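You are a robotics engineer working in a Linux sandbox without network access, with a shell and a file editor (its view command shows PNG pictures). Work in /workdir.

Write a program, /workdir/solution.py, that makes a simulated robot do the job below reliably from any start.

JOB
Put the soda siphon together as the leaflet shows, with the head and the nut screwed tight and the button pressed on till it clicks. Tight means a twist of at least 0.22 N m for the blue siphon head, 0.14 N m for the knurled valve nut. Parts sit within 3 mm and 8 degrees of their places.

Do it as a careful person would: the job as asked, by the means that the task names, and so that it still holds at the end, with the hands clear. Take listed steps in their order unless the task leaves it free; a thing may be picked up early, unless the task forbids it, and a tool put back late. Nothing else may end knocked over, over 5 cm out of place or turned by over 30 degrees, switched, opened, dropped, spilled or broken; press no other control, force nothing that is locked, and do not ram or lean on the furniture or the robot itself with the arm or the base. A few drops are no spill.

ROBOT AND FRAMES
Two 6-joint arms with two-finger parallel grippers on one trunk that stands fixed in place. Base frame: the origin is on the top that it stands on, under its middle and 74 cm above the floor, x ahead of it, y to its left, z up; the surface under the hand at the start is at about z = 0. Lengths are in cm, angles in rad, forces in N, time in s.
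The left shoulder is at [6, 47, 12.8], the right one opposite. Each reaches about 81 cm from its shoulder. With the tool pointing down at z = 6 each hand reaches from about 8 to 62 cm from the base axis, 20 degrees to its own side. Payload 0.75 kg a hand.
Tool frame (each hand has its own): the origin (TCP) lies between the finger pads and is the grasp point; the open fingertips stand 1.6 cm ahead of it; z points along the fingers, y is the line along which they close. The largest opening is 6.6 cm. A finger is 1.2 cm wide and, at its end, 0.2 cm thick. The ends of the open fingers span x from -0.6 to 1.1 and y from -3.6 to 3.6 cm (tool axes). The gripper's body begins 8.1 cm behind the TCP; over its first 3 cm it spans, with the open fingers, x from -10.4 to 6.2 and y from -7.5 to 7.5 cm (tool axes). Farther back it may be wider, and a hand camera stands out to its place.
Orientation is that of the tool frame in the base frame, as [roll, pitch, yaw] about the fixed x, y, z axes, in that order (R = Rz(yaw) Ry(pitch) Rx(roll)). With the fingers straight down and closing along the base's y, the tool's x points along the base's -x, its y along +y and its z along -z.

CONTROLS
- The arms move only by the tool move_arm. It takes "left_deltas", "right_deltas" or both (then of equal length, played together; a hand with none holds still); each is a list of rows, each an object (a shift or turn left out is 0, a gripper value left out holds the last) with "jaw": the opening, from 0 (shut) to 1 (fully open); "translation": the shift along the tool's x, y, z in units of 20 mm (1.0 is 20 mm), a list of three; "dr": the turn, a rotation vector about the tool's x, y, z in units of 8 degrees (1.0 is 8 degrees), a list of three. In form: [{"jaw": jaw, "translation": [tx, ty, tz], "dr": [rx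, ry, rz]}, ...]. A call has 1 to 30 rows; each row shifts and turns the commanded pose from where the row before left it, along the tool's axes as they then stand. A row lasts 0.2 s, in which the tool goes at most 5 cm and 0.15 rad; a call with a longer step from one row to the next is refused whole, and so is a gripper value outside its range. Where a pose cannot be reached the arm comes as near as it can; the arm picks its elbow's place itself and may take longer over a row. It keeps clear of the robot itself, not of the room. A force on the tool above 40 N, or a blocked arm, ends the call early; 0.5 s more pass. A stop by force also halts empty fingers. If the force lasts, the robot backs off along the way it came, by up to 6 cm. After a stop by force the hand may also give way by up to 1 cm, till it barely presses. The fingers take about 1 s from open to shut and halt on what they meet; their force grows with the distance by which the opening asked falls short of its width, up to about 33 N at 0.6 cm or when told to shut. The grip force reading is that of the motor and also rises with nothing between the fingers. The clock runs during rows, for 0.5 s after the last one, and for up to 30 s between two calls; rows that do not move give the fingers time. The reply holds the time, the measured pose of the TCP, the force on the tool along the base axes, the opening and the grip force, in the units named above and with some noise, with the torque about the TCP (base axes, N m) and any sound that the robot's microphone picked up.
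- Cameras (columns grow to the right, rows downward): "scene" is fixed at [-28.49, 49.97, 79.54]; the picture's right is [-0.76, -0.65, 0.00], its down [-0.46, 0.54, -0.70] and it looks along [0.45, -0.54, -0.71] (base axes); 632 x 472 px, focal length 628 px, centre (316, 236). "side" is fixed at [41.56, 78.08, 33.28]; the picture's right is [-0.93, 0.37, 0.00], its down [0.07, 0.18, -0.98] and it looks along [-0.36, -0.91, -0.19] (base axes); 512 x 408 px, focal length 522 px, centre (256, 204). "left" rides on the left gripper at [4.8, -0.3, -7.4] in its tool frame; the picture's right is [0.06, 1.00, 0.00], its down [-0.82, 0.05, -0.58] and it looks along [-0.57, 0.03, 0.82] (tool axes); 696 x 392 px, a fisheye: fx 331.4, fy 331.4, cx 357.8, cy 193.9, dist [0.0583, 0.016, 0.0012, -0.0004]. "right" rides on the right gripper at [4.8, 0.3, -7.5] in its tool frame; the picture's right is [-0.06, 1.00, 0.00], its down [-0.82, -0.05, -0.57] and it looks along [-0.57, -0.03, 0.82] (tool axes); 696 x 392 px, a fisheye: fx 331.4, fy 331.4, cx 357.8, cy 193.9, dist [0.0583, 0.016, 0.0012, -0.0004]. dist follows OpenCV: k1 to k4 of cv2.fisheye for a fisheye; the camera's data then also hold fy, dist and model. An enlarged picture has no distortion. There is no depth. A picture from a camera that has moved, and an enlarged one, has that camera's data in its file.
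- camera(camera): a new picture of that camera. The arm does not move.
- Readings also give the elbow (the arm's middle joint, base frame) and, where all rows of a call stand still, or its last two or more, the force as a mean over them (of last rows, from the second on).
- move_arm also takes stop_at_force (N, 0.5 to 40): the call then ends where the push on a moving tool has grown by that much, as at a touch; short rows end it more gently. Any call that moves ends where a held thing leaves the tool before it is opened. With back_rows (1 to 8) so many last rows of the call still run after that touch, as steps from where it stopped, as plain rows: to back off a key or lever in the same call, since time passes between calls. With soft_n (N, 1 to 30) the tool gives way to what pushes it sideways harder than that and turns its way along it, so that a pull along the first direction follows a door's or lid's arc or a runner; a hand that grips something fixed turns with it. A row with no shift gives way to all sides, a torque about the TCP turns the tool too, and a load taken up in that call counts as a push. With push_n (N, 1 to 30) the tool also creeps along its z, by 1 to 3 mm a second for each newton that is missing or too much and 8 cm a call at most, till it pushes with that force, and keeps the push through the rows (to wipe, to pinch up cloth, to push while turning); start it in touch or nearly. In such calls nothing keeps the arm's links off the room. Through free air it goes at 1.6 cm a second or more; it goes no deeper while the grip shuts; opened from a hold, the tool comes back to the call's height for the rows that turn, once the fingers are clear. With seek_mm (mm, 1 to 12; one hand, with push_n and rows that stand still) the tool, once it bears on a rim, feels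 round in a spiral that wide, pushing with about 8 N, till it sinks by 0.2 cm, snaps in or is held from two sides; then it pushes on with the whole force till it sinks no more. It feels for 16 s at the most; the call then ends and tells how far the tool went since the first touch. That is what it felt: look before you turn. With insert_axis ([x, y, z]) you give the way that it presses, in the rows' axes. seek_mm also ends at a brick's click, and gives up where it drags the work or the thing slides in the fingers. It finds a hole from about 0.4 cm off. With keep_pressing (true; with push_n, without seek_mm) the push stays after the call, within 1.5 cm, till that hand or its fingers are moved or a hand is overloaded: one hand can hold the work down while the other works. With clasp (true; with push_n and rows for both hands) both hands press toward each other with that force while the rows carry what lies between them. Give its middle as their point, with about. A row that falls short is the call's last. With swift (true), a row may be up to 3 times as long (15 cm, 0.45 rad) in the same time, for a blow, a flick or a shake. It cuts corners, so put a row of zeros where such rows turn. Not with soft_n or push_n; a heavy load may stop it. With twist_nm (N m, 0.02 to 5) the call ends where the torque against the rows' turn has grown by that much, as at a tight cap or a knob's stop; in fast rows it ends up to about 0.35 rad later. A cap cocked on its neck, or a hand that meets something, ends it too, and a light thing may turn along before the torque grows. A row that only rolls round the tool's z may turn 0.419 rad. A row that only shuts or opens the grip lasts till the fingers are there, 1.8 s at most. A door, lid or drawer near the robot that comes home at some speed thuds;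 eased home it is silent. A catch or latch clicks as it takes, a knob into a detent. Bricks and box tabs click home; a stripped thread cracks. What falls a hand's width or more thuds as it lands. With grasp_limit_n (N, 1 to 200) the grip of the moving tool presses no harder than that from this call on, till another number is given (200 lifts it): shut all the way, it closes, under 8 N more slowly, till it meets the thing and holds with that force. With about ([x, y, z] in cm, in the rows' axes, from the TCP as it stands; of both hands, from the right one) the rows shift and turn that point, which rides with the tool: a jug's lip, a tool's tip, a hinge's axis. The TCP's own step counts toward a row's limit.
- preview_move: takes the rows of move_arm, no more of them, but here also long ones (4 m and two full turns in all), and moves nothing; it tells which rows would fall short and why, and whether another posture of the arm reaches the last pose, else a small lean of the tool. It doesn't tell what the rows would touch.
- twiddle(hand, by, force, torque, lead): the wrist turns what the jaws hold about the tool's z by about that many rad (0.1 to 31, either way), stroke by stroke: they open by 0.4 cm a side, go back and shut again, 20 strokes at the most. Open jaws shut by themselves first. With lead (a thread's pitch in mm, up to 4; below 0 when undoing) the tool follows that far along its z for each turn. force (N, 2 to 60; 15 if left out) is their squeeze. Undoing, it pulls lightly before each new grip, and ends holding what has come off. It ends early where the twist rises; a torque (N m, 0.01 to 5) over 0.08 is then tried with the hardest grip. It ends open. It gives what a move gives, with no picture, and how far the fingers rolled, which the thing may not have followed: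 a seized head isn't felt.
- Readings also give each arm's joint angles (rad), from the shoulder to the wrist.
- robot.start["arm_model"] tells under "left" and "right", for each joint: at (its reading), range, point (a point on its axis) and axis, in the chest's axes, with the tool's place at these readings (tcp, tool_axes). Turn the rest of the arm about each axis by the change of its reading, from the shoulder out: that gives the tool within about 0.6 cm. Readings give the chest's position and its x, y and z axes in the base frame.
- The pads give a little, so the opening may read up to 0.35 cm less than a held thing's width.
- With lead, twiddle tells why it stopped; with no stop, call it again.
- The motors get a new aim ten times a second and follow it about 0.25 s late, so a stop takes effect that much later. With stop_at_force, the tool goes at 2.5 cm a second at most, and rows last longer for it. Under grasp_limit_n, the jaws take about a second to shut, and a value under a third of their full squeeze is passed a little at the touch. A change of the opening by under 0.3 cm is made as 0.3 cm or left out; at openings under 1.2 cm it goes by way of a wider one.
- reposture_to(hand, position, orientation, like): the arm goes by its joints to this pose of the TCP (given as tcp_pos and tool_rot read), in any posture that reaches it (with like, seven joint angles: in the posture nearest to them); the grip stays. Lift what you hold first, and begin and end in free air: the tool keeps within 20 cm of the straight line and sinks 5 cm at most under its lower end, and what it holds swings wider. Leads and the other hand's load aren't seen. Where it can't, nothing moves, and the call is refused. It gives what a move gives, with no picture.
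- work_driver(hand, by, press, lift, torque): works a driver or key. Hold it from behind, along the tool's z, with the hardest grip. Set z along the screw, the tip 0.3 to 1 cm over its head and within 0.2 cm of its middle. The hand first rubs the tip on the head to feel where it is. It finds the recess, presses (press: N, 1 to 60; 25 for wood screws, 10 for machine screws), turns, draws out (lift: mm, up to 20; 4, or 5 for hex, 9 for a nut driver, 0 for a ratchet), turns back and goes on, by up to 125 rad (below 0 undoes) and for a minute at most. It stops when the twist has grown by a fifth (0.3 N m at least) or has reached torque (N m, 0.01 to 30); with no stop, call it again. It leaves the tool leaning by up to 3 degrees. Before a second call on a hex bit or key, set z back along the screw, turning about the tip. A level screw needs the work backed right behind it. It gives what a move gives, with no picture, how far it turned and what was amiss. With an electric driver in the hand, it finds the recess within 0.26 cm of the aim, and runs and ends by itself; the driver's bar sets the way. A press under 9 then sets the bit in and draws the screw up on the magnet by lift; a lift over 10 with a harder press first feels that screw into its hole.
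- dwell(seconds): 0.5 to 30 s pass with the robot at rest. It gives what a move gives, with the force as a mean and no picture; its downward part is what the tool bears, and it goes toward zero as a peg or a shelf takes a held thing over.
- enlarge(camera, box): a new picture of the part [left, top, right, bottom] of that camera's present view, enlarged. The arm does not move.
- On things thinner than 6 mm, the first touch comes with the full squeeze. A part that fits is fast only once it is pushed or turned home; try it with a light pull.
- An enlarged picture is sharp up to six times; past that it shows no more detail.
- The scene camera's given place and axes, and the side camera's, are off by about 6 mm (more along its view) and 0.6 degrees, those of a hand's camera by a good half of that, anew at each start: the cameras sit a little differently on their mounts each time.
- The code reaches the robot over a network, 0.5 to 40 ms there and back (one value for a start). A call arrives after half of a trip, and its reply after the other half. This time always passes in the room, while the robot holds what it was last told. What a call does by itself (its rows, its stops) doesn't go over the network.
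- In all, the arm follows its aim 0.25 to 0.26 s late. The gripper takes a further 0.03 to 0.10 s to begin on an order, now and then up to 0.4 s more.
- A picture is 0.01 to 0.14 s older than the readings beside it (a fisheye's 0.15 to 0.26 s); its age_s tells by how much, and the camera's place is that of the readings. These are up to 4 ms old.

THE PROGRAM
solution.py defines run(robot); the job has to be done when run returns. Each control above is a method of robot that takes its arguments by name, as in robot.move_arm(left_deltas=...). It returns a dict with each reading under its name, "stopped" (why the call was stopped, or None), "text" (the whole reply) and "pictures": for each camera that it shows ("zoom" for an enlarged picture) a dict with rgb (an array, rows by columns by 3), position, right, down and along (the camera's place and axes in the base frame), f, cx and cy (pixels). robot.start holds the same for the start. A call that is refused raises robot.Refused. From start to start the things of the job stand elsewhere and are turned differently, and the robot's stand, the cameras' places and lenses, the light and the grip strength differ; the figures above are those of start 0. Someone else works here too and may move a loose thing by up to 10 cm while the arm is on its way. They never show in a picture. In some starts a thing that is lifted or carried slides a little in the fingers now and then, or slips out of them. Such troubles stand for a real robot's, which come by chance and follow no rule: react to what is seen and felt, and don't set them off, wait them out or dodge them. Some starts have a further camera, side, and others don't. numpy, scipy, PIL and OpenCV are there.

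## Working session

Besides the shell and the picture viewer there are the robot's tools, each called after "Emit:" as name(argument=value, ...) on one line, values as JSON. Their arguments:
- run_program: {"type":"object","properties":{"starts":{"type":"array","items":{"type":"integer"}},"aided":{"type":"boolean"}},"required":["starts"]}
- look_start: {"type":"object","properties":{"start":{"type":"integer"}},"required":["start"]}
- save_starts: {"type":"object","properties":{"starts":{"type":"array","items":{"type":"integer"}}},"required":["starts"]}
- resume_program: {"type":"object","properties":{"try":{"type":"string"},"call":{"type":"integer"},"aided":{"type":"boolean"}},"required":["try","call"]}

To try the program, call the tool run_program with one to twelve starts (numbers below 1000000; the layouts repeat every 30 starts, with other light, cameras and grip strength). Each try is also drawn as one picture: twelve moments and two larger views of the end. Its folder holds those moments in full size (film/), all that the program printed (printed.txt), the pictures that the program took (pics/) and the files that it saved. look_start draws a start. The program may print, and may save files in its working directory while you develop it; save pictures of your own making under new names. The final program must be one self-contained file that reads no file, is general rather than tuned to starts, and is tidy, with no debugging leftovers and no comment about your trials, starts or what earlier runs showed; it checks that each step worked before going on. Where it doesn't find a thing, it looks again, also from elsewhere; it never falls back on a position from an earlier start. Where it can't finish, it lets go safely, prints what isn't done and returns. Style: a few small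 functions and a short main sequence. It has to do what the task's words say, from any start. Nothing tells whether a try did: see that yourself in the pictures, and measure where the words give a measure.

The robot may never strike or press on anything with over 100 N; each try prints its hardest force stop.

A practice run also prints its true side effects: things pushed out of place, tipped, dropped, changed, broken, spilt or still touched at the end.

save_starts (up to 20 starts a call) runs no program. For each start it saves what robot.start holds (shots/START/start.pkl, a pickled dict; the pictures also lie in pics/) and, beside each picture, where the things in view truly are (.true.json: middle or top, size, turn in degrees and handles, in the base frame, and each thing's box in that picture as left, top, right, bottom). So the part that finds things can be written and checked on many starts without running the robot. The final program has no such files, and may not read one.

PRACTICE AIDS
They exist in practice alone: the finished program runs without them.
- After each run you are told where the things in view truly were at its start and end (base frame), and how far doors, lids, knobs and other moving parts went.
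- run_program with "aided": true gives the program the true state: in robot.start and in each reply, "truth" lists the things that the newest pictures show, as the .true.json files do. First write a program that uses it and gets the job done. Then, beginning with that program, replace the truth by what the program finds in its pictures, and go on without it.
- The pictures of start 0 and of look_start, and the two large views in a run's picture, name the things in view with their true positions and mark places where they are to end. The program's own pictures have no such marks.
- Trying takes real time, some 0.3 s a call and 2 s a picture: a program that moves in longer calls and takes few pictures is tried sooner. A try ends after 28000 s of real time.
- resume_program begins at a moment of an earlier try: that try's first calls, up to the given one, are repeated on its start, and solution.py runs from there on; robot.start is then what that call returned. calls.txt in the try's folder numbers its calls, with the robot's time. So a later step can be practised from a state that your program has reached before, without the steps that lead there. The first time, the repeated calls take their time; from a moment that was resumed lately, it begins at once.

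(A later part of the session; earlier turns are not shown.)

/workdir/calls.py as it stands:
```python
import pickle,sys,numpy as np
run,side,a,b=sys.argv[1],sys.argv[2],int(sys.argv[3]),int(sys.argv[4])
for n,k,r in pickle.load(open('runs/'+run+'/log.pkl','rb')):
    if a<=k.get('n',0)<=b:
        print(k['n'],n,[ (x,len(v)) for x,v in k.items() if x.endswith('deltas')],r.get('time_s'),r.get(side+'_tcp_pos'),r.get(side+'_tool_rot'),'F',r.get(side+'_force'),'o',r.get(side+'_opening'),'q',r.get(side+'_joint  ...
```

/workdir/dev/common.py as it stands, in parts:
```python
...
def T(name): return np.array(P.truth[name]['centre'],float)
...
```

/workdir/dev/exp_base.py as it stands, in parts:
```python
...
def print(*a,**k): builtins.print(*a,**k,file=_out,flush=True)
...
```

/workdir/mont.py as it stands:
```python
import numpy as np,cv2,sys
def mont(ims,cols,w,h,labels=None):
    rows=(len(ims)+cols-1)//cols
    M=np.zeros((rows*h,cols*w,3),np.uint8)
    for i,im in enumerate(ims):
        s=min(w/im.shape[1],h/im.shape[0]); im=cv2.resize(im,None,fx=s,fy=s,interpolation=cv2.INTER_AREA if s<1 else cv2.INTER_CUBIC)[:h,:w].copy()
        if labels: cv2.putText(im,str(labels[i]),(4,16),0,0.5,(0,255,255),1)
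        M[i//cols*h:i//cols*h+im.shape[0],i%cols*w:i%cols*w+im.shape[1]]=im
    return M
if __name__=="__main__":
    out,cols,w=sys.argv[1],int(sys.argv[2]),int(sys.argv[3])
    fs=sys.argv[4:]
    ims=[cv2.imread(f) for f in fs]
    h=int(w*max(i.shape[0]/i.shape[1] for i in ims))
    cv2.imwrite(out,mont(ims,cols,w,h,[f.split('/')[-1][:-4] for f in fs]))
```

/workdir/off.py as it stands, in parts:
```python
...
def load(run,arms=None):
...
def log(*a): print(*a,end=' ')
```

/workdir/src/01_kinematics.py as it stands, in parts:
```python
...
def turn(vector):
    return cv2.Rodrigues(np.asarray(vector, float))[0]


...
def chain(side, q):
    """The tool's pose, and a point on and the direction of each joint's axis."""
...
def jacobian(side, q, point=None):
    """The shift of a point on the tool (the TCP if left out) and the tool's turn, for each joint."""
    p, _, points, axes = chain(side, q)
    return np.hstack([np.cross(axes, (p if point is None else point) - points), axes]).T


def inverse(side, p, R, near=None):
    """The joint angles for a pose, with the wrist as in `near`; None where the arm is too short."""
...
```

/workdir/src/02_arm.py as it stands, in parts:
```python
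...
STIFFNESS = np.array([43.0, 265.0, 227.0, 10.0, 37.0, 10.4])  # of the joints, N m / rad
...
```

```bash
cd /workdir; d=$(ls -d runs/* | tail -1); grep -v "gripped\|lifted\|CHECKPOINT\|at grip\|colour" $d/out.txt | sed 's/ er \[.*F \[/ F [/' | cut -c1-150
```

```text
held tube 5 [-0.06  0.02 18.16] [ 0.01  0.   -1.  ] was [ 0.19 -0.02 18.48] [-0.01  0.   -1.  ] 0.82 terr [ 0.13 -0.33 -0.22] tilt 1
stack 6 [15.44 11.9  -0.04] [-0.    0.04 -0.03] 0.74 terr [ 0.14 -0.3  -0.09] tilt 0
[8] above p [15.45 11.81 36.28] e [-0.05  0.02  0.02] F [0.3, 2.1, -10.5] M [-0.33, -0.12, 0.05] o 1.05 27.3
[9] press 8 z 35.89 e [-0.08 -0.12 -0.02] push -1 F [6.0, -19.7, 17.0]
[10] press 8 z 35.49 e [ 0.03 -0.15 -0.04] push -1 F [4.8, -21.8, 15.8]
[11] press 8 z 35.01 e [ 0.06 -0.13 -0.12] push -3 F [4.4, -20.9, 15.9]
[12] press 8 z 34.64 e [ 0.06 -0.1  -0.09] push -2 F [5.1, -20.5, 15.8]
[14] press 8 z 20.22 e [-0.11 -0.16 -0.04] push -1 F [5.1, -16.4, 4.7]
[15] press 8 z 19.86 e [ 0.01 -0.05  0.  ] push 0 F [2.2, -9.5, 0.0]
[16] press 8 z 19.54 e [ 0.03 -0.07  0.04] push 1 F [0.4, 1.0, 5.9]
[17] press 8 z 19.53 e [ 0.03 -0.1   0.35] push 8 F [2.8, -6.8, 19.7]
bears at 1.37 [1.5, 19.1] 0 [ 0.  -0.1  1.5]
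find seal 24 [ 7.5  21.5   0.45] [ 7.04 21.72 -0.04] [0. 0. 1.] 0.78 terr [-0.06 -0.48 -0.09] tilt 0
pick seal 27 left -3.41 0 [ 6.92 21.77 -0.1 ] [-0.12  0.05 -0.06] 0.8 terr [-0.18 -0.43 -0.15] tilt 0
pick seal 30 left -3.41 0 [ 6.93 21.8  -0.11] [-0.11  0.08 -0.06] 0.81 terr [-0.17 -0.4  -0.16] tilt 0
TROUBLE 33 the fingers missed the seal {'bottle': ([15.3, 12.2, 8.8], 0), 'tube': ([15.3, 12.2, 10.3], 0), 'seal': ([7.1, 22.2, 0.5], 0), 'pin': ([21.
find seal 41 [ 7.04 21.72  0.41] [ 7.05 21.72 -0.04] [0. 0. 1.] 0.78 terr [-0.05 -0.48 -0.09] tilt 0
pick seal 44 left -3.41 0 [ 6.92 21.79 -0.1 ] [-0.12  0.06 -0.06] 0.81 terr [-0.18 -0.41 -0.15] tilt 0
pick seal 47 left -3.41 0 [ 6.94 21.79 -0.1 ] [-0.1   0.07 -0.06] 0.8 terr [-0.16 -0.41 -0.15] tilt 0
held seal 55 [0.11 0.1  1.81] [ 0.02  0.   -1.  ] was [-0.02 -0.    1.66] [ 0.  0. -1.] 0.69 terr [ 0.29 -0.3  -0.33] tilt 1
stack 56 [15.5  11.92  0.01] [0.01 0.22 0.01] 0.67 terr [ 0.2  -0.28 -0.04] tilt 0
[59] above p [15.51 11.73 21.37] e [-0.01 -0.   -0.01] F [1.0, -2.3, -5.6] M [0.29, -0.03, 0.06] o 2.73 3.9
[60] press 6 z 21.09 e [ 0.01 -0.12 -0.  ] push -0 F [0.3, -0.7, 4.3]
[61] press 6 z 20.72 e [-0.16 -0.1  -0.1 ] push -2 F [0.6, -2.0, 5.5]
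[62] press 6 z 20.43 e [-0.03 -0.04 -0.02] push -0 F [0.8, -3.1, 8.7]
[63] press 6 z 20.28 e [ 0.04 -0.08  0.12] push 3 F [1.0, -3.3, 10.8]
[64] press 6 z 20.09 e [ 0.05 -0.11  0.08] push 2 F [3.0, -5.7, 12.2]
[65] press 6 z 19.97 e [ 0.06 -0.08  0.15] push 3 F [2.3, -6.4, 11.7]
[66] press 6 z 19.89 e [ 0.02 -0.06  0.19] push 4 F [3.8, -6.5, 14.5]
[67] press 6 z 19.87 e [ 0.02 -0.06  0.27] push 6 F [4.0, -7.0, 12.9]
bears at 18.07 [18.6, 19.7] 4 [ 0.   0.  10.3]
look_down 73 [15.47 11.91  0.06] [-0.06  0.06  0.06] 0.61 terr [ 0.17 -0.29  0.01] tilt 0 18.066677781542282 [18.6, 19.7] 4 -92.0
[78] press 21 z 21.21 e [-0.07 -0.07  0.04] push 1 F [0.5, -1.3, 6.3]
[79] press 21 z 21.07 e [-0.03 -0.13  0.3 ] push 7 F [0.2, -7.6, 17.8]
[80] press 21 z 20.79 e [ 0.05 -0.19  0.42] push 9 F [0.6, -10.7, 20.4]
[81] press 21 z 20.46 e [ 0.03 -0.17  0.49] push 11 F [3.7, -7.7, 21.6]
[82] press 21 z 20.37 e [ 0.03 -0.17  0.8 ] push 18 F [2.9, -6.6, 24.8]
[83] press 21 z 20.37 e [ 0.03 -0.16  0.96] push 21 F [-0.1, -5.4, 27.2]
tamp seal miss -0.13 [17.9, 18.8] 0 [ 0.  -0.1  9.6]
find head 91 [21.5 -6.5  3.3] [20.91 -8.48  2.87] [ 0.12  0.96 -0.24] 0.66 terr [ 1.92 -0.11  0.47] tilt 105
move head right (np.float64(1.4432251208639784), 0) [13.63 -1.25  3.63] [ 1.41 46.39  3.63 -1.54  0.  ]
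pick head 94 right 1.44 0 [20.83 -8.59  2.93] [-0.08 -0.11  0.05] 0.61 terr [ 1.85 -0.21  0.53] tilt 105
pick head 97 right 1.44 0 [20.67 -8.53  2.79] [-0.24 -0.05 -0.08] 0.63 terr [ 1.76 -0.17  0.39] tilt 105
[107] press 7 z 3.75 e [-0.04 -0.03 -0.02] push -1 F [1.2, 2.7, 4.5]
[108] press 7 z 3.51 e [-0.04 -0.    0.08] push 2 F [0.7, 1.7, 7.0]
[108] put p [13.58 -1.25  3.51] e [-0.04 -0.    0.08] F [0.7, 1.7, 7.0] M [-0.42, 0.02, 0.07] o 4.7 26.9
find head 115 [15.43 -1.5   2.01] [12.38 -1.06  3.15] [ 0.95 -0.12 -0.28] 0.71 terr [ 0.02 -1.87  0.63] tilt 105
move head right (np.float64(-0.12747009352351935), -0.72) [14.89 -2.32  2.43] [ 1.37 45.56  2.43  1.02  0.92]
pick head 118 right -0.13 -0.72 [12.51 -1.21  2.96] [ 0.14 -0.15 -0.19] 0.73 terr [ 0.16 -2.03  0.44] tilt 105
pick head 121 right -0.13 -0.72 [12.53 -1.18  3.06] [ 0.15 -0.11 -0.09] 0.77 terr [ 0.16 -2.    0.49] tilt 105
[132] press 7 z 2.62 e [-0.01  0.02  0.09] push 2 F [3.6, 1.8, 6.0]
[133] press 7 z 2.62 e [-0.02  0.05  0.32] push 7 F [1.3, -0.2, 7.3]
[133] put p [14.86 -2.27  2.62] e [-0.02  0.05  0.32] F [1.3, -0.2, 7.3] M [-0.03, 0.06, 0.21] o 4.7 26.9
find head 140 [14.5  -1.93  3.3 ] [15.06 -1.94  0.03] [0. 0. 1.] 0.64 terr [1.66 0.66 0.03] tilt 0
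pick head 144 left -2.33 0 [15.29 -1.9   0.  ] [ 0.23  0.04 -0.03] 0.68 terr [1.89 0.7  0.  ] tilt 0
pick head 147 left -2.33 0 [15.35 -1.9  -0.06] [ 0.29  0.04 -0.09] 0.65 terr [ 1.95  0.7  -0.06] tilt 0
held head 157 [-0.16  0.04  2.56] [ 0.    0.01 -1.  ] was [ 0.14 -0.01  2.45] [-0.    0.01 -1.  ] 0.71 terr [-0.78 -1.84 -0.03] tilt 0
stack 158 [15.36 11.94 -0.01] [-0.1   0.04 -0.01] 0.65 terr [ 0.06 -0.26 -0.06] tilt 0
[163] above p [15.44 11.77 22.29] e [ 0.06 -0.01  0.17] F [3.1, -14.7, 5.3] M [0.39, 0.0, 0.04] o 4.67 26.6
[164] press 8 z 21.86 e [ 0.   -0.02 -0.07] push -1 F [4.3, -14.6, 4.6]
[165] press 8 z 21.67 e [ 0.05 -0.    0.14] push 3 F [3.7, -12.9, 5.3]
[166] press 8 z 21.42 e [-0.04 -0.01  0.11] push 3 F [3.3, -13.7, 5.4]
[167] press 8 z 21.06 e [ 0.03 -0.05  0.  ] push 0 F [0.2, -1.4, 7.2]
[168] press 8 z 20.70 e [ 0.03 -0.02  0.  ] push 0 F [1.6, -2.7, 7.0]
[169] press 8 z 20.30 e [ 0.03 -0.05 -0.04] push -1 F [1.0, -2.0, 6.3]
[170] press 8 z 20.02 e [-0.06 -0.04  0.08] push 2 F [5.7, -14.6, 8.3]
[171] press 8 z 19.87 e [-0.05 -0.15  0.21] push 5 F [0.1, -6.7, 14.9]
[172] press 8 z 19.85 e [-0.04 -0.15  0.34] push 8 F [-0.9, -0.9, 10.5]
bears at 17.29 [17.2, 24.4] 4 [ 0.6  1.3 12. ]
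[173] twist 0.40 z 17.09 j5 2.32 push 4/8 F [-1.0, 1.1, 5.0] M 0.09 lag 0.17 o 4.67
[174] press 8 z 19.39 e [ 0.18 -0.06  0.1 ] push 2 F [2.4, -1.8, 10.0]
[175] press 8 z 19.39 e [ 0.2  -0.13  0.36] push 8 F [4.2, -6.8, 14.0]
bears at 16.83 [16.9, 23.6] 0 [ 1.3  1.2 11.4]
[176] twist 1.25 z 16.68 j5 1.08 push 6/8 F [4.9, -9.5, 16.1] M 0.05 lag 0.12 o 4.67
[177] twist 1.25 z 16.58 j5 -0.17 push 7/8 F [5.4, -12.6, 18.3] M 0.13 lag 0.12 o 4.67
[178] twist 1.25 z 16.44 j5 -1.43 push 6/8 F [1.7, -9.7, 15.2] M 0.06 lag 0.08 o 4.7
[179] twist 1.25 z 16.36 j5 -2.68 push 8/8 F [1.2, 0.6, 10.2] M 0.08 lag 0.19 o 4.67
[180] twist 0.15 z 16.34 j5 -2.83 push 8/8 F [0.7, 1.9, 9.4] M 0.12 lag 0.19 o 4.67
look_down 187 [15.48 11.75  0.06] [-0.03  0.06  0.06] 0.67 terr [-0.02 -0.25  0.01] tilt 0 16.65409413901114 [16.7, 23.3] 0 -93.0
[191] press 8 z 18.82 e [0.15 0.01 0.21] push 5 F [3.6, -5.1, 12.2]
[192] press 8 z 18.80 e [ 0.16 -0.01  0.34] push 8 F [5.1, -6.5, 20.1]
[193] twist 1.25 z 16.58 j5 1.51 push 8/8 F [2.9, -1.2, 12.2] M 0.07 lag 0.13 o 4.81
[194] twist 1.25 z 16.47 j5 0.26 push 7/8 F [2.4, -1.0, 12.1] M 0.06 lag 0.13 o 4.81
[195] twist 1.25 z 16.40 j5 -0.99 push 8/8 F [1.7, -3.3, 16.5] M 0.10 lag 0.12 o 4.81
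[196] twist 1.25 z 16.32 j5 -2.24 push 8/8 F [2.9, 0.2, 13.0] M 0.06 lag 0.10 o 4.78
[197] twist 0.60 z 16.27 j5 -2.84 push 8/8 F [3.9, -3.1, 15.8] M 0.11 lag 0.12 o 4.78
look_down 204 [15.56 11.75 -0.03] [-0.04  0.11 -0.03] 0.63 terr [ 0.06 -0.25 -0.08] tilt 0 16.38657638308497 [16.4, 23.0] 0 -93.0
[209] press 8 z 18.71 e [-0.03 -0.04  0.29] push 6 F [4.7, -14.8, 8.9]
[210] press 8 z 18.68 e [-0.02 -0.07  0.36] push 8 F [1.4, -8.8, 19.7]
[211] twist 1.25 z 16.21 j5 -0.09 push 8/8 F [0.8, 6.6, 6.9] M 0.07 lag 0.10 o 4.75
[212] twist 1.25 z 16.11 j5 -1.34 push 7/8 F [5.0, -8.6, 16.6] M 0.09 lag 0.06 o 4.75
[213] twist 1.25 z 16.02 j5 -2.60 push 7/8 F [2.1, -7.9, 14.9] M 0.03 lag 0.02 o 4.75
[214] twist 0.25 z 15.99 j5 -2.84 push 8/8 F [4.6, -11.5, 15.8] M 0.11 lag 0.09 o 4.72
look_down 221 [15.46 11.46  0.07] [-0.23  0.25  0.07] 0.65 terr [-0.04 -0.34  0.02] tilt 0 16.19561298118316 [16.2, 22.8] 0 -97.0
[227] press 8 z 18.57 e [ 0.08 -0.14  0.28] push 6 F [4.6, -7.4, 16.5]
[228] press 8 z 18.55 e [ 0.11 -0.14  0.36] push 8 F [3.6, -8.4, 19.8]
[229] twist 1.25 z 16.05 j5 1.50 push 8/8 F [3.7, -9.7, 20.7] M 0.03 lag 0.02 o 4.67
[230] twist 0.40 z 16.02 j5 1.10 push 15/17.2 F [1.7, -2.6, 18.0] M 0.06 lag 0.03 o 4.67
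[231] twist 0.40 z 16.00 j5 0.70 push 17/17.2 F [3.0, -8.3, 23.4] M 0.05 lag 0.02 o 4.67
[232] twist 0.40 z 15.99 j5 0.30 push 17/17.2 F [2.5, -2.6, 16.6] M 0.09 lag 0.05 o 4.67
[233] twist 0.40 z 15.96 j5 -0.09 push 17/17.2 F [3.3, -3.6, 17.1] M 0.08 lag 0.08 o 4.67
[234] twist 0.40 z 15.89 j5 -0.50 push 16/17.2 F [1.9, -2.1, 17.3] M 0.07 lag 0.05 o 4.67
[235] twist 0.40 z 15.86 j5 -0.90 push 17/17.2 F [1.2, 0.4, 15.2] M 0.10 lag 0.02 o 4.67
[236] twist 0.40 z 15.80 j5 -1.29 push 16/17.2 F [2.9, -5.8, 21.8] M 0.14 lag 0.12 o 4.67
[237] twist 0.40 z 15.77 j5 -1.67 push 17/17.2 F [1.3, -7.0, 23.4] M 0.49 lag 0.33 o 4.67
find pin 244 [21.   25.5   6.35] [21.22 25.54  4.01] [0. 0. 1.] 0.83 terr [ 0.22 -0.26 -0.04] tilt 0
pick pin 247 left -1.19 0 [21.18 25.57  4.02] [-0.03  0.03  0.01] 0.86 terr [ 0.18 -0.23 -0.03] tilt 0
pick pin 250 left -1.19 0 [21.19 25.57  4.02] [-0.03  0.03  0.01] 0.85 terr [ 0.19 -0.23 -0.03] tilt 0
held pin 258 [0.04 0.08 4.77] [ 0. -0. -1.] was [0.04 0.02 4.78] [-0. -0. -1.] 0.93 terr [ 0.15 -0.25 -0.22] tilt 1
stack 259 [15.46 11.38  0.06] [0.02 0.08 0.06] 0.64 terr [ 0.16 -0.32  0.01] tilt 0
[264] above p [15.39 11.25 27.95] e [-0.04 -0.05 -0.02] F [0.5, -2.1, 7.4] M [0.33, 0.17, 0.04] o 0.46 27.1
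[265] press 8 z 27.45 e [ 0.09 -0.07 -0.13] push -3 F [0.6, -4.0, 7.6]
[266] press 8 z 27.09 e [-0.   -0.1  -0.09] push -2 F [6.5, -16.3, 9.5]
[267] press 8 z 26.76 e [ 0.02  0.02 -0.02] push -0 F [5.3, -16.7, 9.4]
[268] press 8 z 26.31 e [ 0.04  0.01 -0.08] push -2 F [4.9, -16.1, 9.7]
[269] press 8 z 25.92 e [ 0.04 -0.01 -0.07] push -2 F [4.5, -17.2, 8.4]
[270] press 8 z 25.51 e [ 0.03 -0.   -0.08] push -2 F [5.4, -17.5, 8.9]
[271] press 8 z 25.22 e [ 0.06 -0.06  0.03] push 1 F [4.2, -16.8, 7.7]
[272] press 8 z 24.85 e [ 0.06 -0.04 -0.02] push -0 F [5.9, -16.9, 8.0]
[273] press 8 z 24.84 e [0.02 0.02 0.35] push 8 F [5.0, -15.8, 10.7]
bears at 20.06 [20.2, 24.9] 1 [ 0.   0.  13.7]
find nut 281 [  6.   -14.     0.85] [  5.61 -13.63   0.01] [0. 0. 1.] 0.62 terr [ 0.21 -0.23 -0.04] tilt 0
move nut right (np.float64(1.5823858751550173), 0.3) [12.72 -1.69  2.21] [ 1.42 45.8   2.21  1.01  0.3 ]
pick nut 284 right 1.58 0.3 [  5.57 -13.5    0.04] [-0.04  0.13  0.03] 0.55 terr [ 0.17 -0.1  -0.01] tilt 0
pick nut 287 right 1.58 0.3 [  5.52 -13.56   0.06] [-0.09  0.08  0.05] 0.56 terr [ 0.12 -0.16  0.01] tilt 0
[294] press 7 z 2.35 e [-0.08 -0.13 -0.06] push -1 F [-0.3, -2.0, 3.9]
[295] press 7 z 2.04 e [ 0.04 -0.06  0.01] push 0 F [-0.7, -1.5, 6.1]
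[295] put p [12.76 -1.75  2.04] e [ 0.04 -0.06  0.01] F [-0.7, -1.5, 6.1] M [-0.34, 0.12, 0.17] o 3.08 26.9
find nut 302 [12.55 -1.57  0.85] [12.72 -1.57 -0.  ] [0. 0. 1.] 0.66 terr [ 0.12 -0.27 -0.05] tilt 0
pick nut 307 left -1.67 0 [12.94 -1.45 -0.04] [ 0.22  0.11 -0.04] 0.6 terr [ 0.34 -0.15 -0.09] tilt 0
pick nut 310 left -1.67 0 [12.98 -1.43 -0.05] [ 0.25  0.14 -0.04] 0.57 terr [ 0.38 -0.13 -0.1 ] tilt 0
held nut 320 [-0.13  0.13  2.41] [-0.01  0.   -1.  ] was [0.12 0.   2.34] [-0. -0. -1.] 0.61 terr [-0.04 -0.3  -0.  ] tilt 0
stack 321 [15.33 11.4   0.02] [-0.16  0.03  0.02] 0.71 terr [ 0.03 -0.3  -0.03] tilt 0
[326] above p [15.5  11.15 27.66] e [ 0.07 -0.06 -0.11] F [3.3, -14.9, 5.2] M [0.17, 0.04, 0.02] o 3.05 27.2
[327] press 8 z 27.25 e [ 0.08 -0.11 -0.12] push -3 F [4.3, -17.1, 9.4]
[328] press 8 z 26.87 e [ 0.04 -0.16 -0.1 ] push -2 F [4.5, -16.8, 9.3]
[329] press 8 z 26.49 e [ 0.08 -0.2  -0.08] push -2 F [4.9, -17.6, 9.0]
[330] press 8 z 25.97 e [ 0.08 -0.17 -0.2 ] push -4 F [5.2, -18.1, 8.7]
[331] press 8 z 25.58 e [ 0.04 -0.1  -0.19] push -4 F [3.6, -18.1, 9.0]
[332] press 8 z 25.27 e [ 0.04 -0.08 -0.1 ] push -2 F [5.8, -17.4, 8.0]
[333] press 8 z 24.91 e [ 0.06 -0.15 -0.06] push -1 F [4.4, -17.4, 8.5]
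[334] press 8 z 24.94 e [ 0.05 -0.07  0.37] push 8 F [4.6, -16.1, 13.2]
bears at 22.53 [22.6, 24.3] 0 [ 0.1 -0.1 14.6]
[335] twist 0.40 z 22.51 j5 2.32 push 8/8 F [2.6, -12.6, 9.1] M 0.07 lag 0.14 o 3.05
bears at 22.51 [22.5, 24.3] 1 [-0.2 -0.1 14.6]
[336] twist 0.40 z 22.42 j5 1.93 push 6/8 F [3.3, -14.3, 7.4] M 0.00 lag 0.14 o 3.02
[337] press 8 z 24.57 e [-0.02  0.02  0.12] push 3 F [-0.4, -3.2, 6.9]
[338] press 8 z 24.30 e [ 0.01 -0.08  0.09] push 2 F [-1.3, -0.4, 6.8]
[339] press 8 z 24.22 e [0.06 0.01 0.28] push 6 F [3.8, -17.0, 9.9]
[340] press 8 z 24.20 e [0.07 0.   0.36] push 8 F [1.5, -5.0, 16.7]
bears at 21.80 [21.9, 23.6] 0 [ 0.   0.  13.9]
[341] twist 1.25 z 21.74 j5 0.68 push 7/8 F [1.8, -8.4, 21.3] M 0.04 lag 0.15 o 3.02
[342] twist 1.25 z 21.67 j5 -0.59 push 7/8 F [0.2, -0.4, 11.9] M 0.07 lag 0.15 o 3.02
[343] twist 1.25 z 21.62 j5 -1.85 push 8/8 F [-3.1, 7.7, 2.7] M 0.06 lag 0.12 o 3.02
[344] twist 0.99 z 21.57 j5 -2.83 push 7/8 F [-3.0, 10.2, -1.1] M 0.09 lag 0.13 o 3.02
look_down 351 [15.27 11.44  0.03] [-0.05  0.12  0.03] 0.66 terr [-0.03 -0.26 -0.02] tilt 0 21.75679827500606 [21.7, 23.4] 0 -102.0
[355] press 8 z 23.79 e [-0.01  0.05  0.33] push 7 F [5.7, -15.8, 11.9]
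[356] twist 1.25 z 21.73 j5 1.51 push 8/8 F [2.3, -6.9, 2.4] M 0.07 lag 0.14 o 3.08
[357] twist 1.25 z 21.68 j5 0.26 push 8/8 F [1.1, -4.1, 0.4] M 0.05 lag 0.12 o 3.08
[358] twist 1.25 z 21.66 j5 -0.99 push 8/8 F [-0.8, 0.9, -0.2] M 0.06 lag 0.12 o 3.08
[359] twist 1.25 z 21.63 j5 -2.24 push 8/8 F [-1.3, 4.7, -1.3] M 0.01 lag 0.12 o 3.08
[360] twist 0.60 z 21.62 j5 -2.84 push 8/8 F [-0.5, 7.3, -2.7] M 0.06 lag 0.10 o 3.08
look_down 367 [15.01 11.63  0.03] [-0.05  0.08  0.03] 0.67 terr [ 0.01 -0.27 -0.02] tilt 0 21.623108862318794 [21.7, 23.4] 0 160.0
[371] press 8 z 23.78 e [0.1  0.02 0.29] push 6 F [2.8, -4.7, 15.6]
[372] press 8 z 23.63 e [ 0.07 -0.03  0.24] push 5 F [4.4, -9.7, 20.2]
[373] press 8 z 23.63 e [ 0.08 -0.03  0.36] push 8 F [4.5, -9.0, 21.0]
[374] twist 1.25 z 21.38 j5 1.51 push 8/8 F [-0.9, 4.6, 6.4] M 0.11 lag 0.08 o 3.02
[375] twist 1.25 z 21.33 j5 0.27 push 8/8 F [-0.4, 10.9, 3.7] M 0.06 lag 0.16 o 3.02
[376] twist 1.25 z 21.31 j5 -0.98 push 8/8 F [0.3, 7.5, 5.1] M 0.07 lag 0.10 o 3.0
[377] twist 1.25 z 21.27 j5 -2.23 push 8/8 F [2.3, -3.3, 11.9] M 0.09 lag 0.10 o 3.0
[378] twist 0.61 z 21.22 j5 -2.85 push 7/8 F [1.3, 0.8, 8.2] M 0.07 lag 0.06 o 3.0
look_down 385 [14.95 11.61  0.03] [-0.16  0.23  0.03] 0.7 terr [ 0.05 -0.29 -0.02] tilt 0 21.489285170307802 [21.5, 23.2] 0 159.0
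[389] press 8 z 23.54 e [ 0.15 -0.05  0.31] push 7 F [0.5, -8.5, 21.1]
[390] twist 1.25 z 21.41 j5 1.51 push 8/8 F [-1.3, 6.2, 3.5] M 0.06 lag 0.12 o 3.08
[391] twist 0.40 z 21.40 j5 1.11 push 12/12.4 F [0.4, 0.0, 11.1] M 0.05 lag 0.12 o 3.08
[392] twist 0.40 z 21.39 j5 0.71 push 12/12.4 F [-0.4, -0.2, 10.4] M 0.04 lag 0.10 o 3.08
[393] twist 0.40 z 21.40 j5 0.32 push 13/12.4 F [-1.4, 3.3, 7.3] M 0.08 lag 0.15 o 3.08
[394] twist 0.40 z 21.39 j5 -0.08 push 12/12.4 F [-0.4, 2.4, 7.0] M 0.05 lag 0.12 o 3.08
[395] twist 0.40 z 21.38 j5 -0.49 push 12/12.4 F [-0.8, -0.2, 10.0] M 0.09 lag 0.09 o 3.08
[396] twist 0.40 z 21.30 j5 -0.88 push 11/12.4 F [-1.0, -4.6, 13.1] M 0.05 lag 0.13 o 3.08
[397] twist 0.40 z 21.28 j5 -1.28 push 12/12.4 F [0.6, -5.7, 18.5] M 0.05 lag 0.18 o 3.08
[398] twist 0.40 z 21.22 j5 -1.67 push 11/12.4 F [0.6, -9.5, 20.5] M 0.16 lag 0.21 o 3.1
[399] twist 0.20 z 20.94 j5 -1.87 push 8/14.4 F [1.3, -10.5, 16.2] M 0.23 lag 0.24 o 3.08
look_down 406 [14.93 11.61  0.05] [-0.1   0.1   0.05] 0.69 terr [ 0.03 -0.29 -0.  ] tilt 0 21.4 [21.4, 23.1] 0 159.0
[410] press 8 z 23.45 e [0.05 0.05 0.31] push 7 F [3.2, -13.2, 11.2]
[411] twist 0.40 z 21.28 j5 2.37 push 11/12.4 F [2.9, -13.1, 11.0] M 0.22 lag 0.20 o 3.02
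[412] twist 0.20 z 21.27 j5 2.18 push 14/14.4 F [1.4, -10.2, 9.0] M 0.19 lag 0.25 o 3.02
[413] twist 0.20 z 21.26 j5 1.98 push 16/16.4 F [0.0, -11.6, 11.3] M 0.24 lag 0.26 o 3.02
[414] twist 0.20 z 21.26 j5 1.77 push 18/18.4 F [-0.2, -3.3, 4.5] M 0.22 lag 0.18 o 3.02
[415] twist 0.20 z 21.23 j5 1.58 push 20/20.4 F [2.4, -12.8, 15.3] M 0.27 lag 0.24 o 3.02
look_down 421 [14.78 11.49  0.04] [-0.16  0.11  0.04] 0.69 terr [ 0.08 -0.31 -0.01] tilt 0 21.4 [21.4, 23.1] 0 107.0
[424] press 8 z 25.35 e [-0.06 -0.05  0.01] push 0 F [3.2, -16.5, 8.1]
[425] press 8 z 25.08 e [ 0.03 -0.01  0.1 ] push 2 F [2.8, -14.8, 8.2]
[426] press 8 z 24.66 e [-0.05 -0.07 -0.06] push -1 F [1.6, -2.4, 7.2]
[427] press 8 z 24.65 e [-0.04 -0.08  0.33] push 7 F [-0.3, -5.7, 19.6]
tamp nut miss -0.05 [21.4, 23.1] 0 [ 0.   0.  13.5]
find button 435 [ 20.   -25.5    0.82] [ 20.03 -25.8    0.04] [0. 0. 1.] 0.89 terr [ 0.73 -0.3   0.07] tilt 0
move button right (np.float64(0.9861949343218344), 0) [12.5  -3.    1.95] [ 1.42 44.48  1.95 -2.5   0.  ]
pick button 438 right 0.99 0 [ 19.79 -25.71   0.04] [-0.24  0.09 -0.  ] 0.94 terr [ 0.49 -0.21  0.06] tilt 0
pick button 441 right 0.99 0 [ 19.8  -25.66   0.06] [-0.23  0.14  0.01] 0.88 terr [ 0.5  -0.16  0.08] tilt 0
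[451] press 7 z 2.27 e [-0.04  0.04  0.06] push 1 F [0.6, 0.5, 5.8]
[452] press 7 z 1.97 e [-0.1   0.04  0.02] push 0 F [0.9, 2.9, 10.0]
[453] press 7 z 1.96 e [-0.1   0.08  0.3 ] push 7 F [1.4, 6.3, 14.6]
[453] put p [12.4  -2.92  1.96] e [-0.1   0.08  0.3 ] F [1.4, 6.3, 14.6] M [-0.4, 0.1, 0.11] o 2.46 27.1
find button 461 [12.35 -2.84  0.82] [12.39 -2.86 -0.01] [0. 0. 1.] 0.91 terr [ 0.09 -0.36  0.01] tilt 0
pick button 466 left -0.97 0 [12.58 -2.62 -0.04] [ 0.19  0.24 -0.03] 0.55 terr [ 0.28 -0.12 -0.02] tilt 0
pick button 469 left -0.97 0 [12.65 -2.57 -0.05] [ 0.26  0.29 -0.03] 0.58 terr [ 0.35 -0.07 -0.02] tilt 0
held button 478 [0.05 0.06 2.43] [ 0.01  0.   -1.  ] was [ 0.2  -0.    2.15] [-0.  0. -1.] 0.9 terr [ 0.15 -0.29 -0.12] tilt 0
stack 479 [14.79 11.5   0.03] [0.01 0.01 0.03] 0.73 terr [ 0.09 -0.3  -0.02] tilt 0
[484] above p [14.86 11.34 27.66] e [ 0.06 -0.05 -0.13] F [0.5, -4.8, 7.1] M [0.27, -0.04, 0.03] o 2.48 27.1
[485] press 8 z 27.37 e [ 0.1   0.   -0.02] push -0 F [0.6, -2.5, 8.4]
[486] press 8 z 26.93 e [-0.06 -0.09 -0.09] push -2 F [5.1, -17.4, 8.7]
[487] press 8 z 26.52 e [-0.05 -0.14 -0.09] push -2 F [3.2, -18.0, 8.6]
[488] press 8 z 26.33 e [-0.03 -0.06  0.12] push 3 F [4.4, -16.3, 9.0]
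[489] press 8 z 26.30 e [-0.02 -0.02  0.33] push 7 F [4.6, -16.0, 12.0]
bears at 23.87 [24.0, 25.7] 1 [-0.1  0.  16. ]
look_down 495 [14.75 11.47  0.02] [-0.03  0.01  0.02] 0.68 terr [ 0.05 -0.33 -0.03] tilt 0 23.87089690596359 [24.0, 25.7] 0 107.0
[500] press 18 z 27.66 e [-0.02 -0.03 -0.06] push -1 F [3.4, -17.4, 9.3]
[501] press 18 z 27.25 e [-0.   -0.02 -0.07] push -2 F [4.4, -17.9, 9.4]
[502] press 18 z 27.20 e [0.01 0.   0.28] push 6 F [2.9, -17.1, 12.3]
[503] press 18 z 27.20 e [0.   0.13 0.67] push 15 F [3.2, -15.0, 15.8]
[504] press 18 z 27.17 e [-0.01  0.1   0.8 ] push 18 F [1.9, -4.0, 20.6]
tamp button miss 0.05 [23.9, 25.7] 1 [-0.1  0.1 16. ]
[505] HEARD snap
[505] press 24 z 27.07 e [0.01 0.07 0.99] push 22 F [2.2, -9.7, 28.4]
[506] press 24 z 27.07 e [-0.01  0.04  1.09] push 24 F [4.2, -8.7, 30.7]
tamp button miss -0.05 [23.8, 25.6] 1 [-0.1  0.  15.9]
wall 1032 s cpu 47 s
```

```bash
cd /workdir; python3 calls.py 023_start60 left 31 35 | cut -c1-140; cat > t13.py <<'E'
from off import *
run,side,a,b=sys.argv[1],sys.argv[2],int(sys.argv[3]),int(sys.argv[4])
p=R=None
for n,k,r in pickle.load(open(f'runs/{run}/log.pkl','rb')):
    if n=='reposture_to' and k['hand']==side: p=np.array(k['position']);R=Rotation.from_euler('xyz',k['orientation']).as_matrix()
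    if n=='move_arm' and side+'_deltas' in k and p is not None:
        for row in k[side+'_deltas']:
            p=p+R@np.array(row['translation'])*2;R=R@turn(np.radians(8)*np.array(row['dr']))
    if a<=k.get('n',0)<=b and side+'_force' in r:
        near=np.delete(r[side+'_joint angles'],2);Rr=Rotation.from_euler('xyz',r[side+'_tool_rot']).as_matrix()
        q=inverse(side,np.array(r[side+'_tcp_pos']),Rr,near);aim=inverse(side,p,R,near)
        pt=chain(side,q)[2][3]
        J=jacobian(side,q,pt);tau=J[:3].T@np.array(r[side+'_force'])/100;tw=J[3:].T@np.array(r[side+'_moment'])
        print(k['n'],n[:4],len(k.get(side+'_deltas',[])),'j5 %.2f'%q[5],'k*lag',STIFFNESS*(aim-q),'tau',-tau[:3],-tw[3:],'diff',STIFFNESS*(aim-q)+np.r_[tau[:3],tw[3:]],'dq',np.round((q-near)*1000).astype(int))
E
python3 t13.py 023_start60 left 338 400
```

```text
31 move_arm [('left_deltas', 7)] 220.4 [6.69, 21.99, 1.49] [3.133, -0.009, -0.262] F [-0.8, -1.1, 9.1] o 6.56 q [1.55, -0.065, 0.0, 2.442, -
32 move_arm [('left_deltas', 4)] 227.1 [6.69, 21.96, 1.48] [3.129, -0.01, -0.262] F [-0.3, -0.6, 11.0] o 5.64 q [1.548, -0.065, 0.0, 2.442, 
33 move_arm [('left_deltas', 3)] 228.2 [6.69, 21.96, 1.48] [3.129, -0.01, -0.262] F [-0.9, 1.1, 11.6] o 5.64 q [1.548, -0.065, 0.0, 2.442, -
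34 move_arm [('left_deltas', 1)] 229.0 [6.69, 21.96, 1.48] [3.129, -0.01, -0.262] F [-0.8, -0.6, -1.2] o 5.56 q [1.548, -0.065, 0.0, 2.442, 
35 move_arm [('left_deltas', 4)] 230.5 [6.69, 21.94, 1.49] [3.129, -0.01, -0.262] F [0.1, -0.3, -1.0] o 6.56 q [1.548, -0.065, 0.0, 2.442, -
338 move 2 j5 1.94 k*lag [-0.11 -1.4   1.99  0.   -0.35 -0.03] tau [-0.5   2.47  2.04] [ 0.08 -0.31 -0.04] diff [ 0.39 -3.87 -0.05 -0.07 -0.04  0.01] dq [ 1  0  0 -2  1  1]
339 move 2 j5 1.94 k*lag [-0.05 -7.14  1.25 -0.05 -0.21 -0.02] tau [-0.09 -1.83  2.72] [-0.17 -0.54  0.01] diff [ 0.04 -5.31 -1.46  0.12  0.33 -0.03] dq [ 0 -2  1  0  0 -2]
340 move 2 j5 1.94 k*lag [ 0.25  0.69  1.84 -0.04 -0.28  0.03] tau [0.11 4.47 4.93] [-0.01 -0.53  0.02] diff [ 0.14 -3.78 -3.09 -0.03  0.25  0.01] dq [ 0 -2  1 -1  3  0]
341 move 9 j5 0.71 k*lag [ 0.03 -0.83  3.16  0.03 -0.35 -0.11] tau [-0.06  5.03  6.28] [ 0.04 -0.52 -0.04] diff [ 0.08 -5.86 -3.11 -0.01  0.16 -0.07] dq [-1 -1  1  1  1  0]
342 move 9 j5 -0.56 k*lag [-0.   -0.19  2.45 -0.01 -0.19 -0.12] tau [0.04 4.15 3.56] [ 0.18 -0.15 -0.07] diff [-0.04 -4.33 -1.12 -0.19 -0.04 -0.05] dq [ 1 -2  0  1  1  1]
343 move 9 j5 -1.82 k*lag [-0.05  1.99  0.3   0.01  0.05 -0.09] tau [-0.4   3.54  0.9 ] [ 0.06  0.42 -0.06] diff [ 0.35 -1.54 -0.6  -0.05 -0.36 -0.03] dq [ 1 -1  1  1  1  1]
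344 move 8 j5 -2.80 k*lag [ 0.13  2.39 -0.18 -0.03  0.01 -0.1 ] tau [-0.15  2.9  -0.21] [ 0.    0.44 -0.09] diff [ 0.28 -0.51  0.03 -0.04 -0.43 -0.  ] dq [-1 -2  2  1  1  0]
345 move 1 j5 -2.80 k*lag [-0.02 -4.99 -0.84  0.01 -0.15  0.02] tau [ 0.29 -1.58 -2.75] [-0.08  0.42  0.05] diff [-0.31 -3.41  1.91  0.09 -0.57 -0.03] dq [-1 -2  1  0  3  0]
346 move 4 j5 -2.80 k*lag [-0.02 -4.83 -0.7   0.01 -0.19 -0.01] tau [-0.24 -0.89 -2.18] [-0.05  0.35  0.04] diff [ 0.22 -3.94  1.48  0.06 -0.54 -0.05] dq [-1 -2  1  0  2  1]
347 move 7 j5 -2.80 k*lag [-0.06 -0.81 -1.4   0.02 -0.08  0.01] tau [ 0.14  1.39 -2.43] [-0.03  0.37  0.04] diff [-0.2  -2.21  1.03  0.05 -0.45 -0.02] dq [ 0 -3  3 -1 -1  1]
348 move 30 j5 0.59 k*lag [ 0.06 -2.87  0.3   0.02 -0.25  0.04] tau [ 0.2   0.89 -0.55] [ 0.08 -0.19 -0.04] diff [-0.14 -3.76  0.84 -0.07 -0.06  0.08] dq [-2 -1  0  1  1 -1]
349 move 20 j5 2.78 k*lag [ 0.24 -9.28  1.31 -0.01 -0.11  0.03] tau [ 0.29 -2.7   1.99] [-0.13 -0.39  0.09] diff [-0.05 -6.58 -0.68  0.12  0.28 -0.06] dq [-1 -1  0  0  2  1]
350 repo 0 j5 2.79 k*lag [ 0.06 -8.87 -0.14 -0.    0.03 -0.01] tau [ 0.26 -2.7   1.97] [-0.09 -0.39  0.08] diff [-0.2  -6.17 -2.11  0.09  0.42 -0.09] dq [ 0  0 -1  2  2 -1]
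352 move 10 j5 2.78 k*lag [-0.1  -9.07  0.57 -0.02 -0.23 -0.06] tau [ 0.1  -2.97  1.9 ] [-0.13 -0.37 -0.04] diff [-0.19 -6.1  -1.33  0.11  0.15 -0.02] dq [ 0  0 -2  1  3 -1]
353 move 2 j5 2.78 k*lag [ 0.13 -9.41  0.35 -0.01 -0.19 -0.05] tau [ 0.13 -3.11  0.89] [ 0.06 -0.1  -0.07] diff [-0.01 -6.3  -0.54 -0.07 -0.09  0.02] dq [ 1 -1  1  0  0  2]
354 move 4 j5 2.77 k*lag [ 0.1  -9.08  0.23 -0.01 -0.21  0.01] tau [ 0.53 -3.4   0.38] [-0.05 -0.17  0.02] diff [-0.43 -5.68 -0.15  0.04 -0.05 -0.01] dq [ 0 -1  0  0  3  1]
355 move 2 j5 2.78 k*lag [ 0.1  -5.9   0.43  0.06 -0.1   0.08] tau [ 0.65 -0.86  3.42] [ 0.07 -0.44 -0.  ] diff [-0.55 -5.04 -2.99 -0.01  0.33  0.08] dq [ 0 -1  1 -1  0  0]
356 move 9 j5 1.54 k*lag [ 0.04 -5.22  0.11  0.06 -0.09 -0.1 ] tau [ 0.22 -1.37  0.66] [ 0.1   0.14 -0.07] diff [-0.18 -3.85 -0.55 -0.04 -0.23 -0.03] dq [ 0 -1  1 -1  2 -1]
357 move 9 j5 0.29 k*lag [-0.07 -5.21 -0.19  0.04 -0.12 -0.08] tau [ 0.04 -1.16  0.09] [ 0.02 -0.08 -0.05] diff [-0.11 -4.05 -0.28  0.02 -0.04 -0.04] dq [ 2 -1  0 -2  0  1]
358 move 9 j5 -0.96 k*lag [ 0.03 -4.98 -0.21 -0.03 -0.14 -0.08] tau [-0.2   0.26 -0.05] [-0.05  0.31 -0.06] diff [ 0.23 -5.23 -0.16  0.02 -0.45 -0.02] dq [ 0 -1  0  2  1  1]
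359 move 9 j5 -2.21 k*lag [ 0.04 -4.78 -0.5   0.   -0.11 -0.08] tau [-0.06  1.03 -0.35] [-0.08  0.34 -0.01] diff [ 0.09 -5.81 -0.15  0.08 -0.45 -0.07] dq [ 0 -1  0  2  0  2]
360 move 5 j5 -2.81 k*lag [ 0.03 -5.17 -0.05  0.   -0.25 -0.06] tau [ 0.44  1.24 -0.76] [-0.07  0.39 -0.06] diff [-0.41 -6.42  0.7   0.07 -0.64  0.  ] dq [ 1  0 -1  1  2  0]
361 move 1 j5 -2.81 k*lag [-0.02 -4.26 -1.61  0.01  0.    0.03] tau [ 0.07  0.3  -1.01] [-0.04  0.41  0.01] diff [-0.09 -4.57 -0.6   0.05 -0.41  0.02] dq [1 0 1 0 2 1]
362 move 4 j5 -2.81 k*lag [-0.03 -4.36 -1.13  0.01 -0.06  0.03] tau [-0.29 -0.76 -1.7 ] [-0.03  0.36 -0.01] diff [ 0.27 -3.6   0.57  0.04 -0.42  0.04] dq [ 1  0 -1  0  2  1]
363 move 7 j5 -2.81 k*lag [-0.01  1.03 -3.26  0.02  0.13  0.07] tau [ 0.03  1.3  -2.55] [-0.1   0.35  0.06] diff [-0.04 -0.27 -0.7   0.12 -0.22  0.01] dq [ 0 -2  3  0 -1  0]
364 move 30 j5 0.58 k*lag [ 0.01 -1.54 -0.21  0.01 -0.5   0.13] tau [-0.05  1.22 -2.06] [ 0.01 -0.02  0.03] diff [ 0.06 -2.76  1.84  0.01 -0.48  0.1 ] dq [-1 -2 -1 -1  2  0]
365 move 20 j5 2.78 k*lag [-0.02 -1.76  0.61  0.01 -0.24  0.06] tau [ 0.07  1.18 -1.47] [-0.07  0.37  0.02] diff [-0.09 -2.93  2.08  0.09 -0.62  0.05] dq [ 0 -1 -1 -2  2  1]
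366 repo 0 j5 2.78 k*lag [ 0.   -1.67  0.36  0.   -0.11  0.06] tau [-0.03  0.76  1.95] [-0.08 -0.36  0.04] diff [ 0.03 -2.43 -1.59  0.09  0.25  0.02] dq [ 0 -1  0 -1  1 -1]
368 move 10 j5 2.79 k*lag [ 0.06 -8.74 -0.42 -0.01 -0.01 -0.01] tau [ 0.29 -2.34  2.17] [ 0.   -0.36  0.03] diff [-0.23 -6.4  -2.59 -0.01  0.35 -0.04] dq [ 0 -2  1  0  1  1]
369 move 2 j5 2.78 k*lag [-0.13 -9.03 -3.22  0.01  0.13 -0.06] tau [-0.33 -3.45 -2.76] [ 0.11  0.36 -0.01] diff [ 0.2  -5.58 -0.46 -0.1  -0.22 -0.05] dq [ 2  1 -2  0  3  2]
370 move 4 j5 2.78 k*lag [-0.05 -7.55 -3.38  0.02  0.04 -0.05] tau [-0.1  -0.59 -1.81] [ 0.    0.34 -0.01] diff [ 0.04 -6.96 -1.57  0.02 -0.3  -0.04] dq [ 0 -2  1 -1  2  2]
371 move 2 j5 2.78 k*lag [ 0.29  0.37  1.71  0.02 -0.3   0.01] tau [0.58 4.01 4.63] [-0.14 -0.03 -0.03] diff [-0.3  -3.64 -2.92  0.16 -0.27  0.04] dq [-1 -1  0  0  1  0]
372 move 2 j5 2.78 k*lag [ 0.19  0.54  1.15  0.04 -0.13  0.05] tau [0.73 4.06 5.98] [-0.16 -0.48  0.03] diff [-0.54 -3.53 -4.83  0.21  0.35  0.02] dq [-1 -1  1  0  0  0]
373 move 2 j5 2.78 k*lag [ 0.2   0.5   2.12  0.04 -0.28  0.08] tau [0.82 4.55 6.23] [-0.16 -0.49  0.08] diff [-0.62 -4.06 -4.11  0.21  0.21 -0.  ] dq [-1 -1  0  0  2 -2]
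374 move 9 j5 1.54 k*lag [ 0.17  1.55  1.09  0.02 -0.19 -0.04] tau [0.07 3.74 1.95] [ 0.14 -0.4  -0.11] diff [ 0.1  -2.2  -0.87 -0.12  0.22  0.07] dq [ 1  0 -1  0  2  0]
375 move 9 j5 0.30 k*lag [ 0.23  2.51 -0.16  0.03 -0.03 -0.12] tau [0.77 4.61 1.18] [-0.09  0.37 -0.06] diff [-0.54 -2.1  -1.34  0.12 -0.4  -0.06] dq [-1  0  2  0  0  1]
376 move 9 j5 -0.95 k*lag [ 0.23  1.49  1.15  0.05 -0.27 -0.07] tau [0.72 4.06 1.58] [ 0.06  0.11 -0.07] diff [-0.49 -2.56 -0.43 -0.01 -0.38  0.  ] dq [ 0 -1  1  1  1  0]
377 move 9 j5 -2.20 k*lag [ 0.2   0.27  2.28  0.05 -0.26 -0.06] tau [0.54 3.15 3.55] [ 0.06  0.15 -0.09] diff [-0.34 -2.88 -1.27 -0.01 -0.41  0.03] dq [ 1 -1  1 -1  2  2]
378 move 5 j5 -2.82 k*lag [ 0.27  0.34  2.01  0.02 -0.17 -0.02] tau [0.52 3.1  2.46] [ 0.05  0.13 -0.07] diff [-0.25 -2.76 -0.45 -0.03 -0.3   0.05] dq [ 0 -1  0  0  0  1]
379 move 1 j5 -2.82 k*lag [ 0.   -4.28 -1.52 -0.    0.01  0.03] tau [-0.01  0.2  -0.11] [-0.07  0.25 -0.  ] diff [ 0.01 -4.48 -1.4   0.07 -0.24  0.04] dq [ 0 -1  0  0  1  1]
380 move 4 j5 -2.82 k*lag [-0.   -4.37 -1.2  -0.   -0.03  0.03] tau [ 0.05 -0.6  -0.95] [-0.02  0.16 -0.01] diff [-0.05 -3.77 -0.25  0.02 -0.19  0.04] dq [ 0 -1  1  0  2  1]
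381 move 7 j5 -2.82 k*lag [-0.05 -0.36 -2.18  0.04  0.04  0.06] tau [ 0.28  1.68 -2.17] [-0.02  0.36  0.04] diff [-0.34 -2.04 -0.01  0.06 -0.31  0.02] dq [ 1 -1  0 -1  1  1]
382 move 30 j5 0.58 k*lag [-0.08 -1.42  2.68  0.01 -0.36  0.15] tau [0.01 1.33 1.82] [ 0.11 -0.16 -0.03] diff [-0.09 -2.75  0.86 -0.1  -0.2   0.18] dq [ 0 -2  2  1  0  1]
383 move 20 j5 2.78 k*lag [ 0.   -7.04 -0.52 -0.   -0.11  0.08] tau [-0.27 -3.25  1.47] [-0.06 -0.27  0.05] diff [ 0.27 -3.78 -1.99  0.05  0.16  0.03] dq [ 0 -1  0 -1  2  1]
384 repo 0 j5 2.78 k*lag [ 0.02 -6.9  -0.67 -0.01 -0.04  0.04] tau [-0.32 -2.2   0.99] [-0.04 -0.37  0.01] diff [ 0.34 -4.7  -1.66  0.04  0.33  0.03] dq [ 0 -1 -1  0  3  1]
386 move 10 j5 2.79 k*lag [ 0.04 -9.98  1.35  0.03 -0.3  -0.03] tau [ 0.43 -2.86  1.9 ] [-0.04 -0.34  0.04] diff [-0.4  -7.12 -0.56  0.07  0.03 -0.07] dq [ 1  0  0 -2  1  0]
387 move 2 j5 2.78 k*lag [-0.09 -9.94  1.25 -0.02 -0.23 -0.04] tau [-0.35 -3.14  1.94] [ 0.05 -0.36 -0.04] diff [ 0.26 -6.8  -0.69 -0.07  0.12 -0.01] dq [ 1  0  0 -1  3  0]
388 move 4 j5 2.78 k*lag [-0.06 -9.01  0.36 -0.   -0.04 -0.  ] tau [ 0.1  -2.93  1.34] [-0.05 -0.33 -0.03] diff [-0.16 -6.09 -0.97  0.05  0.29  0.02] dq [ 0 -1  1  0  0  1]
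389 move 2 j5 2.78 k*lag [-0.03  0.76  1.44 -0.02 -0.09  0.04] tau [-0.54  5.03  6.28] [-0.07 -0.55  0.04] diff [ 0.51 -4.26 -4.83  0.06  0.46 -0.  ] dq [ 1 -2  0 -2  1  0]
390 move 9 j5 1.54 k*lag [ 0.01  1.93  0.62 -0.01  0.16 -0.09] tau [0.07 3.2  1.09] [-0.19  0.51 -0.06] diff [-0.06 -1.26 -0.46  0.18 -0.35 -0.03] dq [ 1 -2  2 -1 -1  0]
391 move 3 j5 1.14 k*lag [ 0.07  2.24  1.81 -0.04  0.01 -0.08] tau [0.14 3.97 3.33] [-0.19 -0.15 -0.05] diff [-0.06 -1.72 -1.52  0.15  0.16 -0.03] dq [ 0 -2  2  1 -1  0]
392 move 3 j5 0.74 k*lag [ 0.08  2.41  1.64 -0.05  0.08 -0.06] tau [-0.16  3.71  3.12] [-0.18 -0.09 -0.04] diff [ 0.24 -1.31 -1.48  0.14  0.17 -0.01] dq [ 1 -1  1 -1  0  0]
393 move 3 j5 0.35 k*lag [-0.02  2.41  1.78 -0.03  0.07 -0.12] tau [-0.21  3.71  2.21] [-0.18  0.17 -0.08] diff [ 0.19 -1.3  -0.43  0.16 -0.1  -0.04] dq [ 1 -2  0  0  1  2]
394 move 3 j5 -0.05 k*lag [ 0.03  2.45  1.6  -0.06  0.11 -0.09] tau [0.06 3.26 2.11] [-0.13  0.14 -0.05] diff [-0.03 -0.81 -0.51  0.06 -0.03 -0.03] dq [-1 -2  1  1  0  1]
395 move 3 j5 -0.46 k*lag [ 0.04  2.06  2.01 -0.08 -0.01 -0.05] tau [-0.3  3.6  3. ] [-0.07  0.07 -0.09] diff [ 0.34 -1.54 -0.99 -0.01 -0.09  0.04] dq [-2 -1  0  2  1 -1]
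396 move 3 j5 -0.85 k*lag [-0.04  1.61  1.93 -0.06  0.   -0.09] tau [-0.73  3.43  3.91] [-0.18 -0.01 -0.05] diff [ 0.69 -1.82 -1.98  0.12  0.02 -0.04] dq [ 0  0  2  0 -1  0]
397 move 3 j5 -1.24 k*lag [-0.11  1.26  2.75 -0.03 -0.17 -0.15] tau [-0.26  4.94  5.52] [-0.17 -0.37 -0.05] diff [ 0.15 -3.68 -2.77  0.14  0.2  -0.1 ] dq [ 0 -3  3  1 -2 -1]
398 move 3 j5 -1.64 k*lag [-0.18  0.64  3.1  -0.02 -0.32 -0.17] tau [-0.56  4.54  6.11] [-0.06 -0.43 -0.16] diff [ 0.38 -3.91 -3.01  0.04  0.11 -0.01] dq [ 0  0  1 -1  2  2]
399 move 2 j5 -1.84 k*lag [-0.13  0.68  2.05 -0.02 -0.14 -0.21] tau [-0.4   2.67  4.85] [-0.13 -0.4  -0.23] diff [ 0.27 -2.   -2.8   0.11  0.25  0.03] dq [ 0 -1  1  2  0  1]
400 move 1 j5 -1.84 k*lag [-0.03 -4.61 -1.23  0.01 -0.07  0.03] tau [ 0.02 -0.27 -1.16] [0.09 0.37 0.  ] diff [-0.05 -4.34 -0.06 -0.07 -0.44  0.03] dq [-1  0 -1  1  2  1]
```

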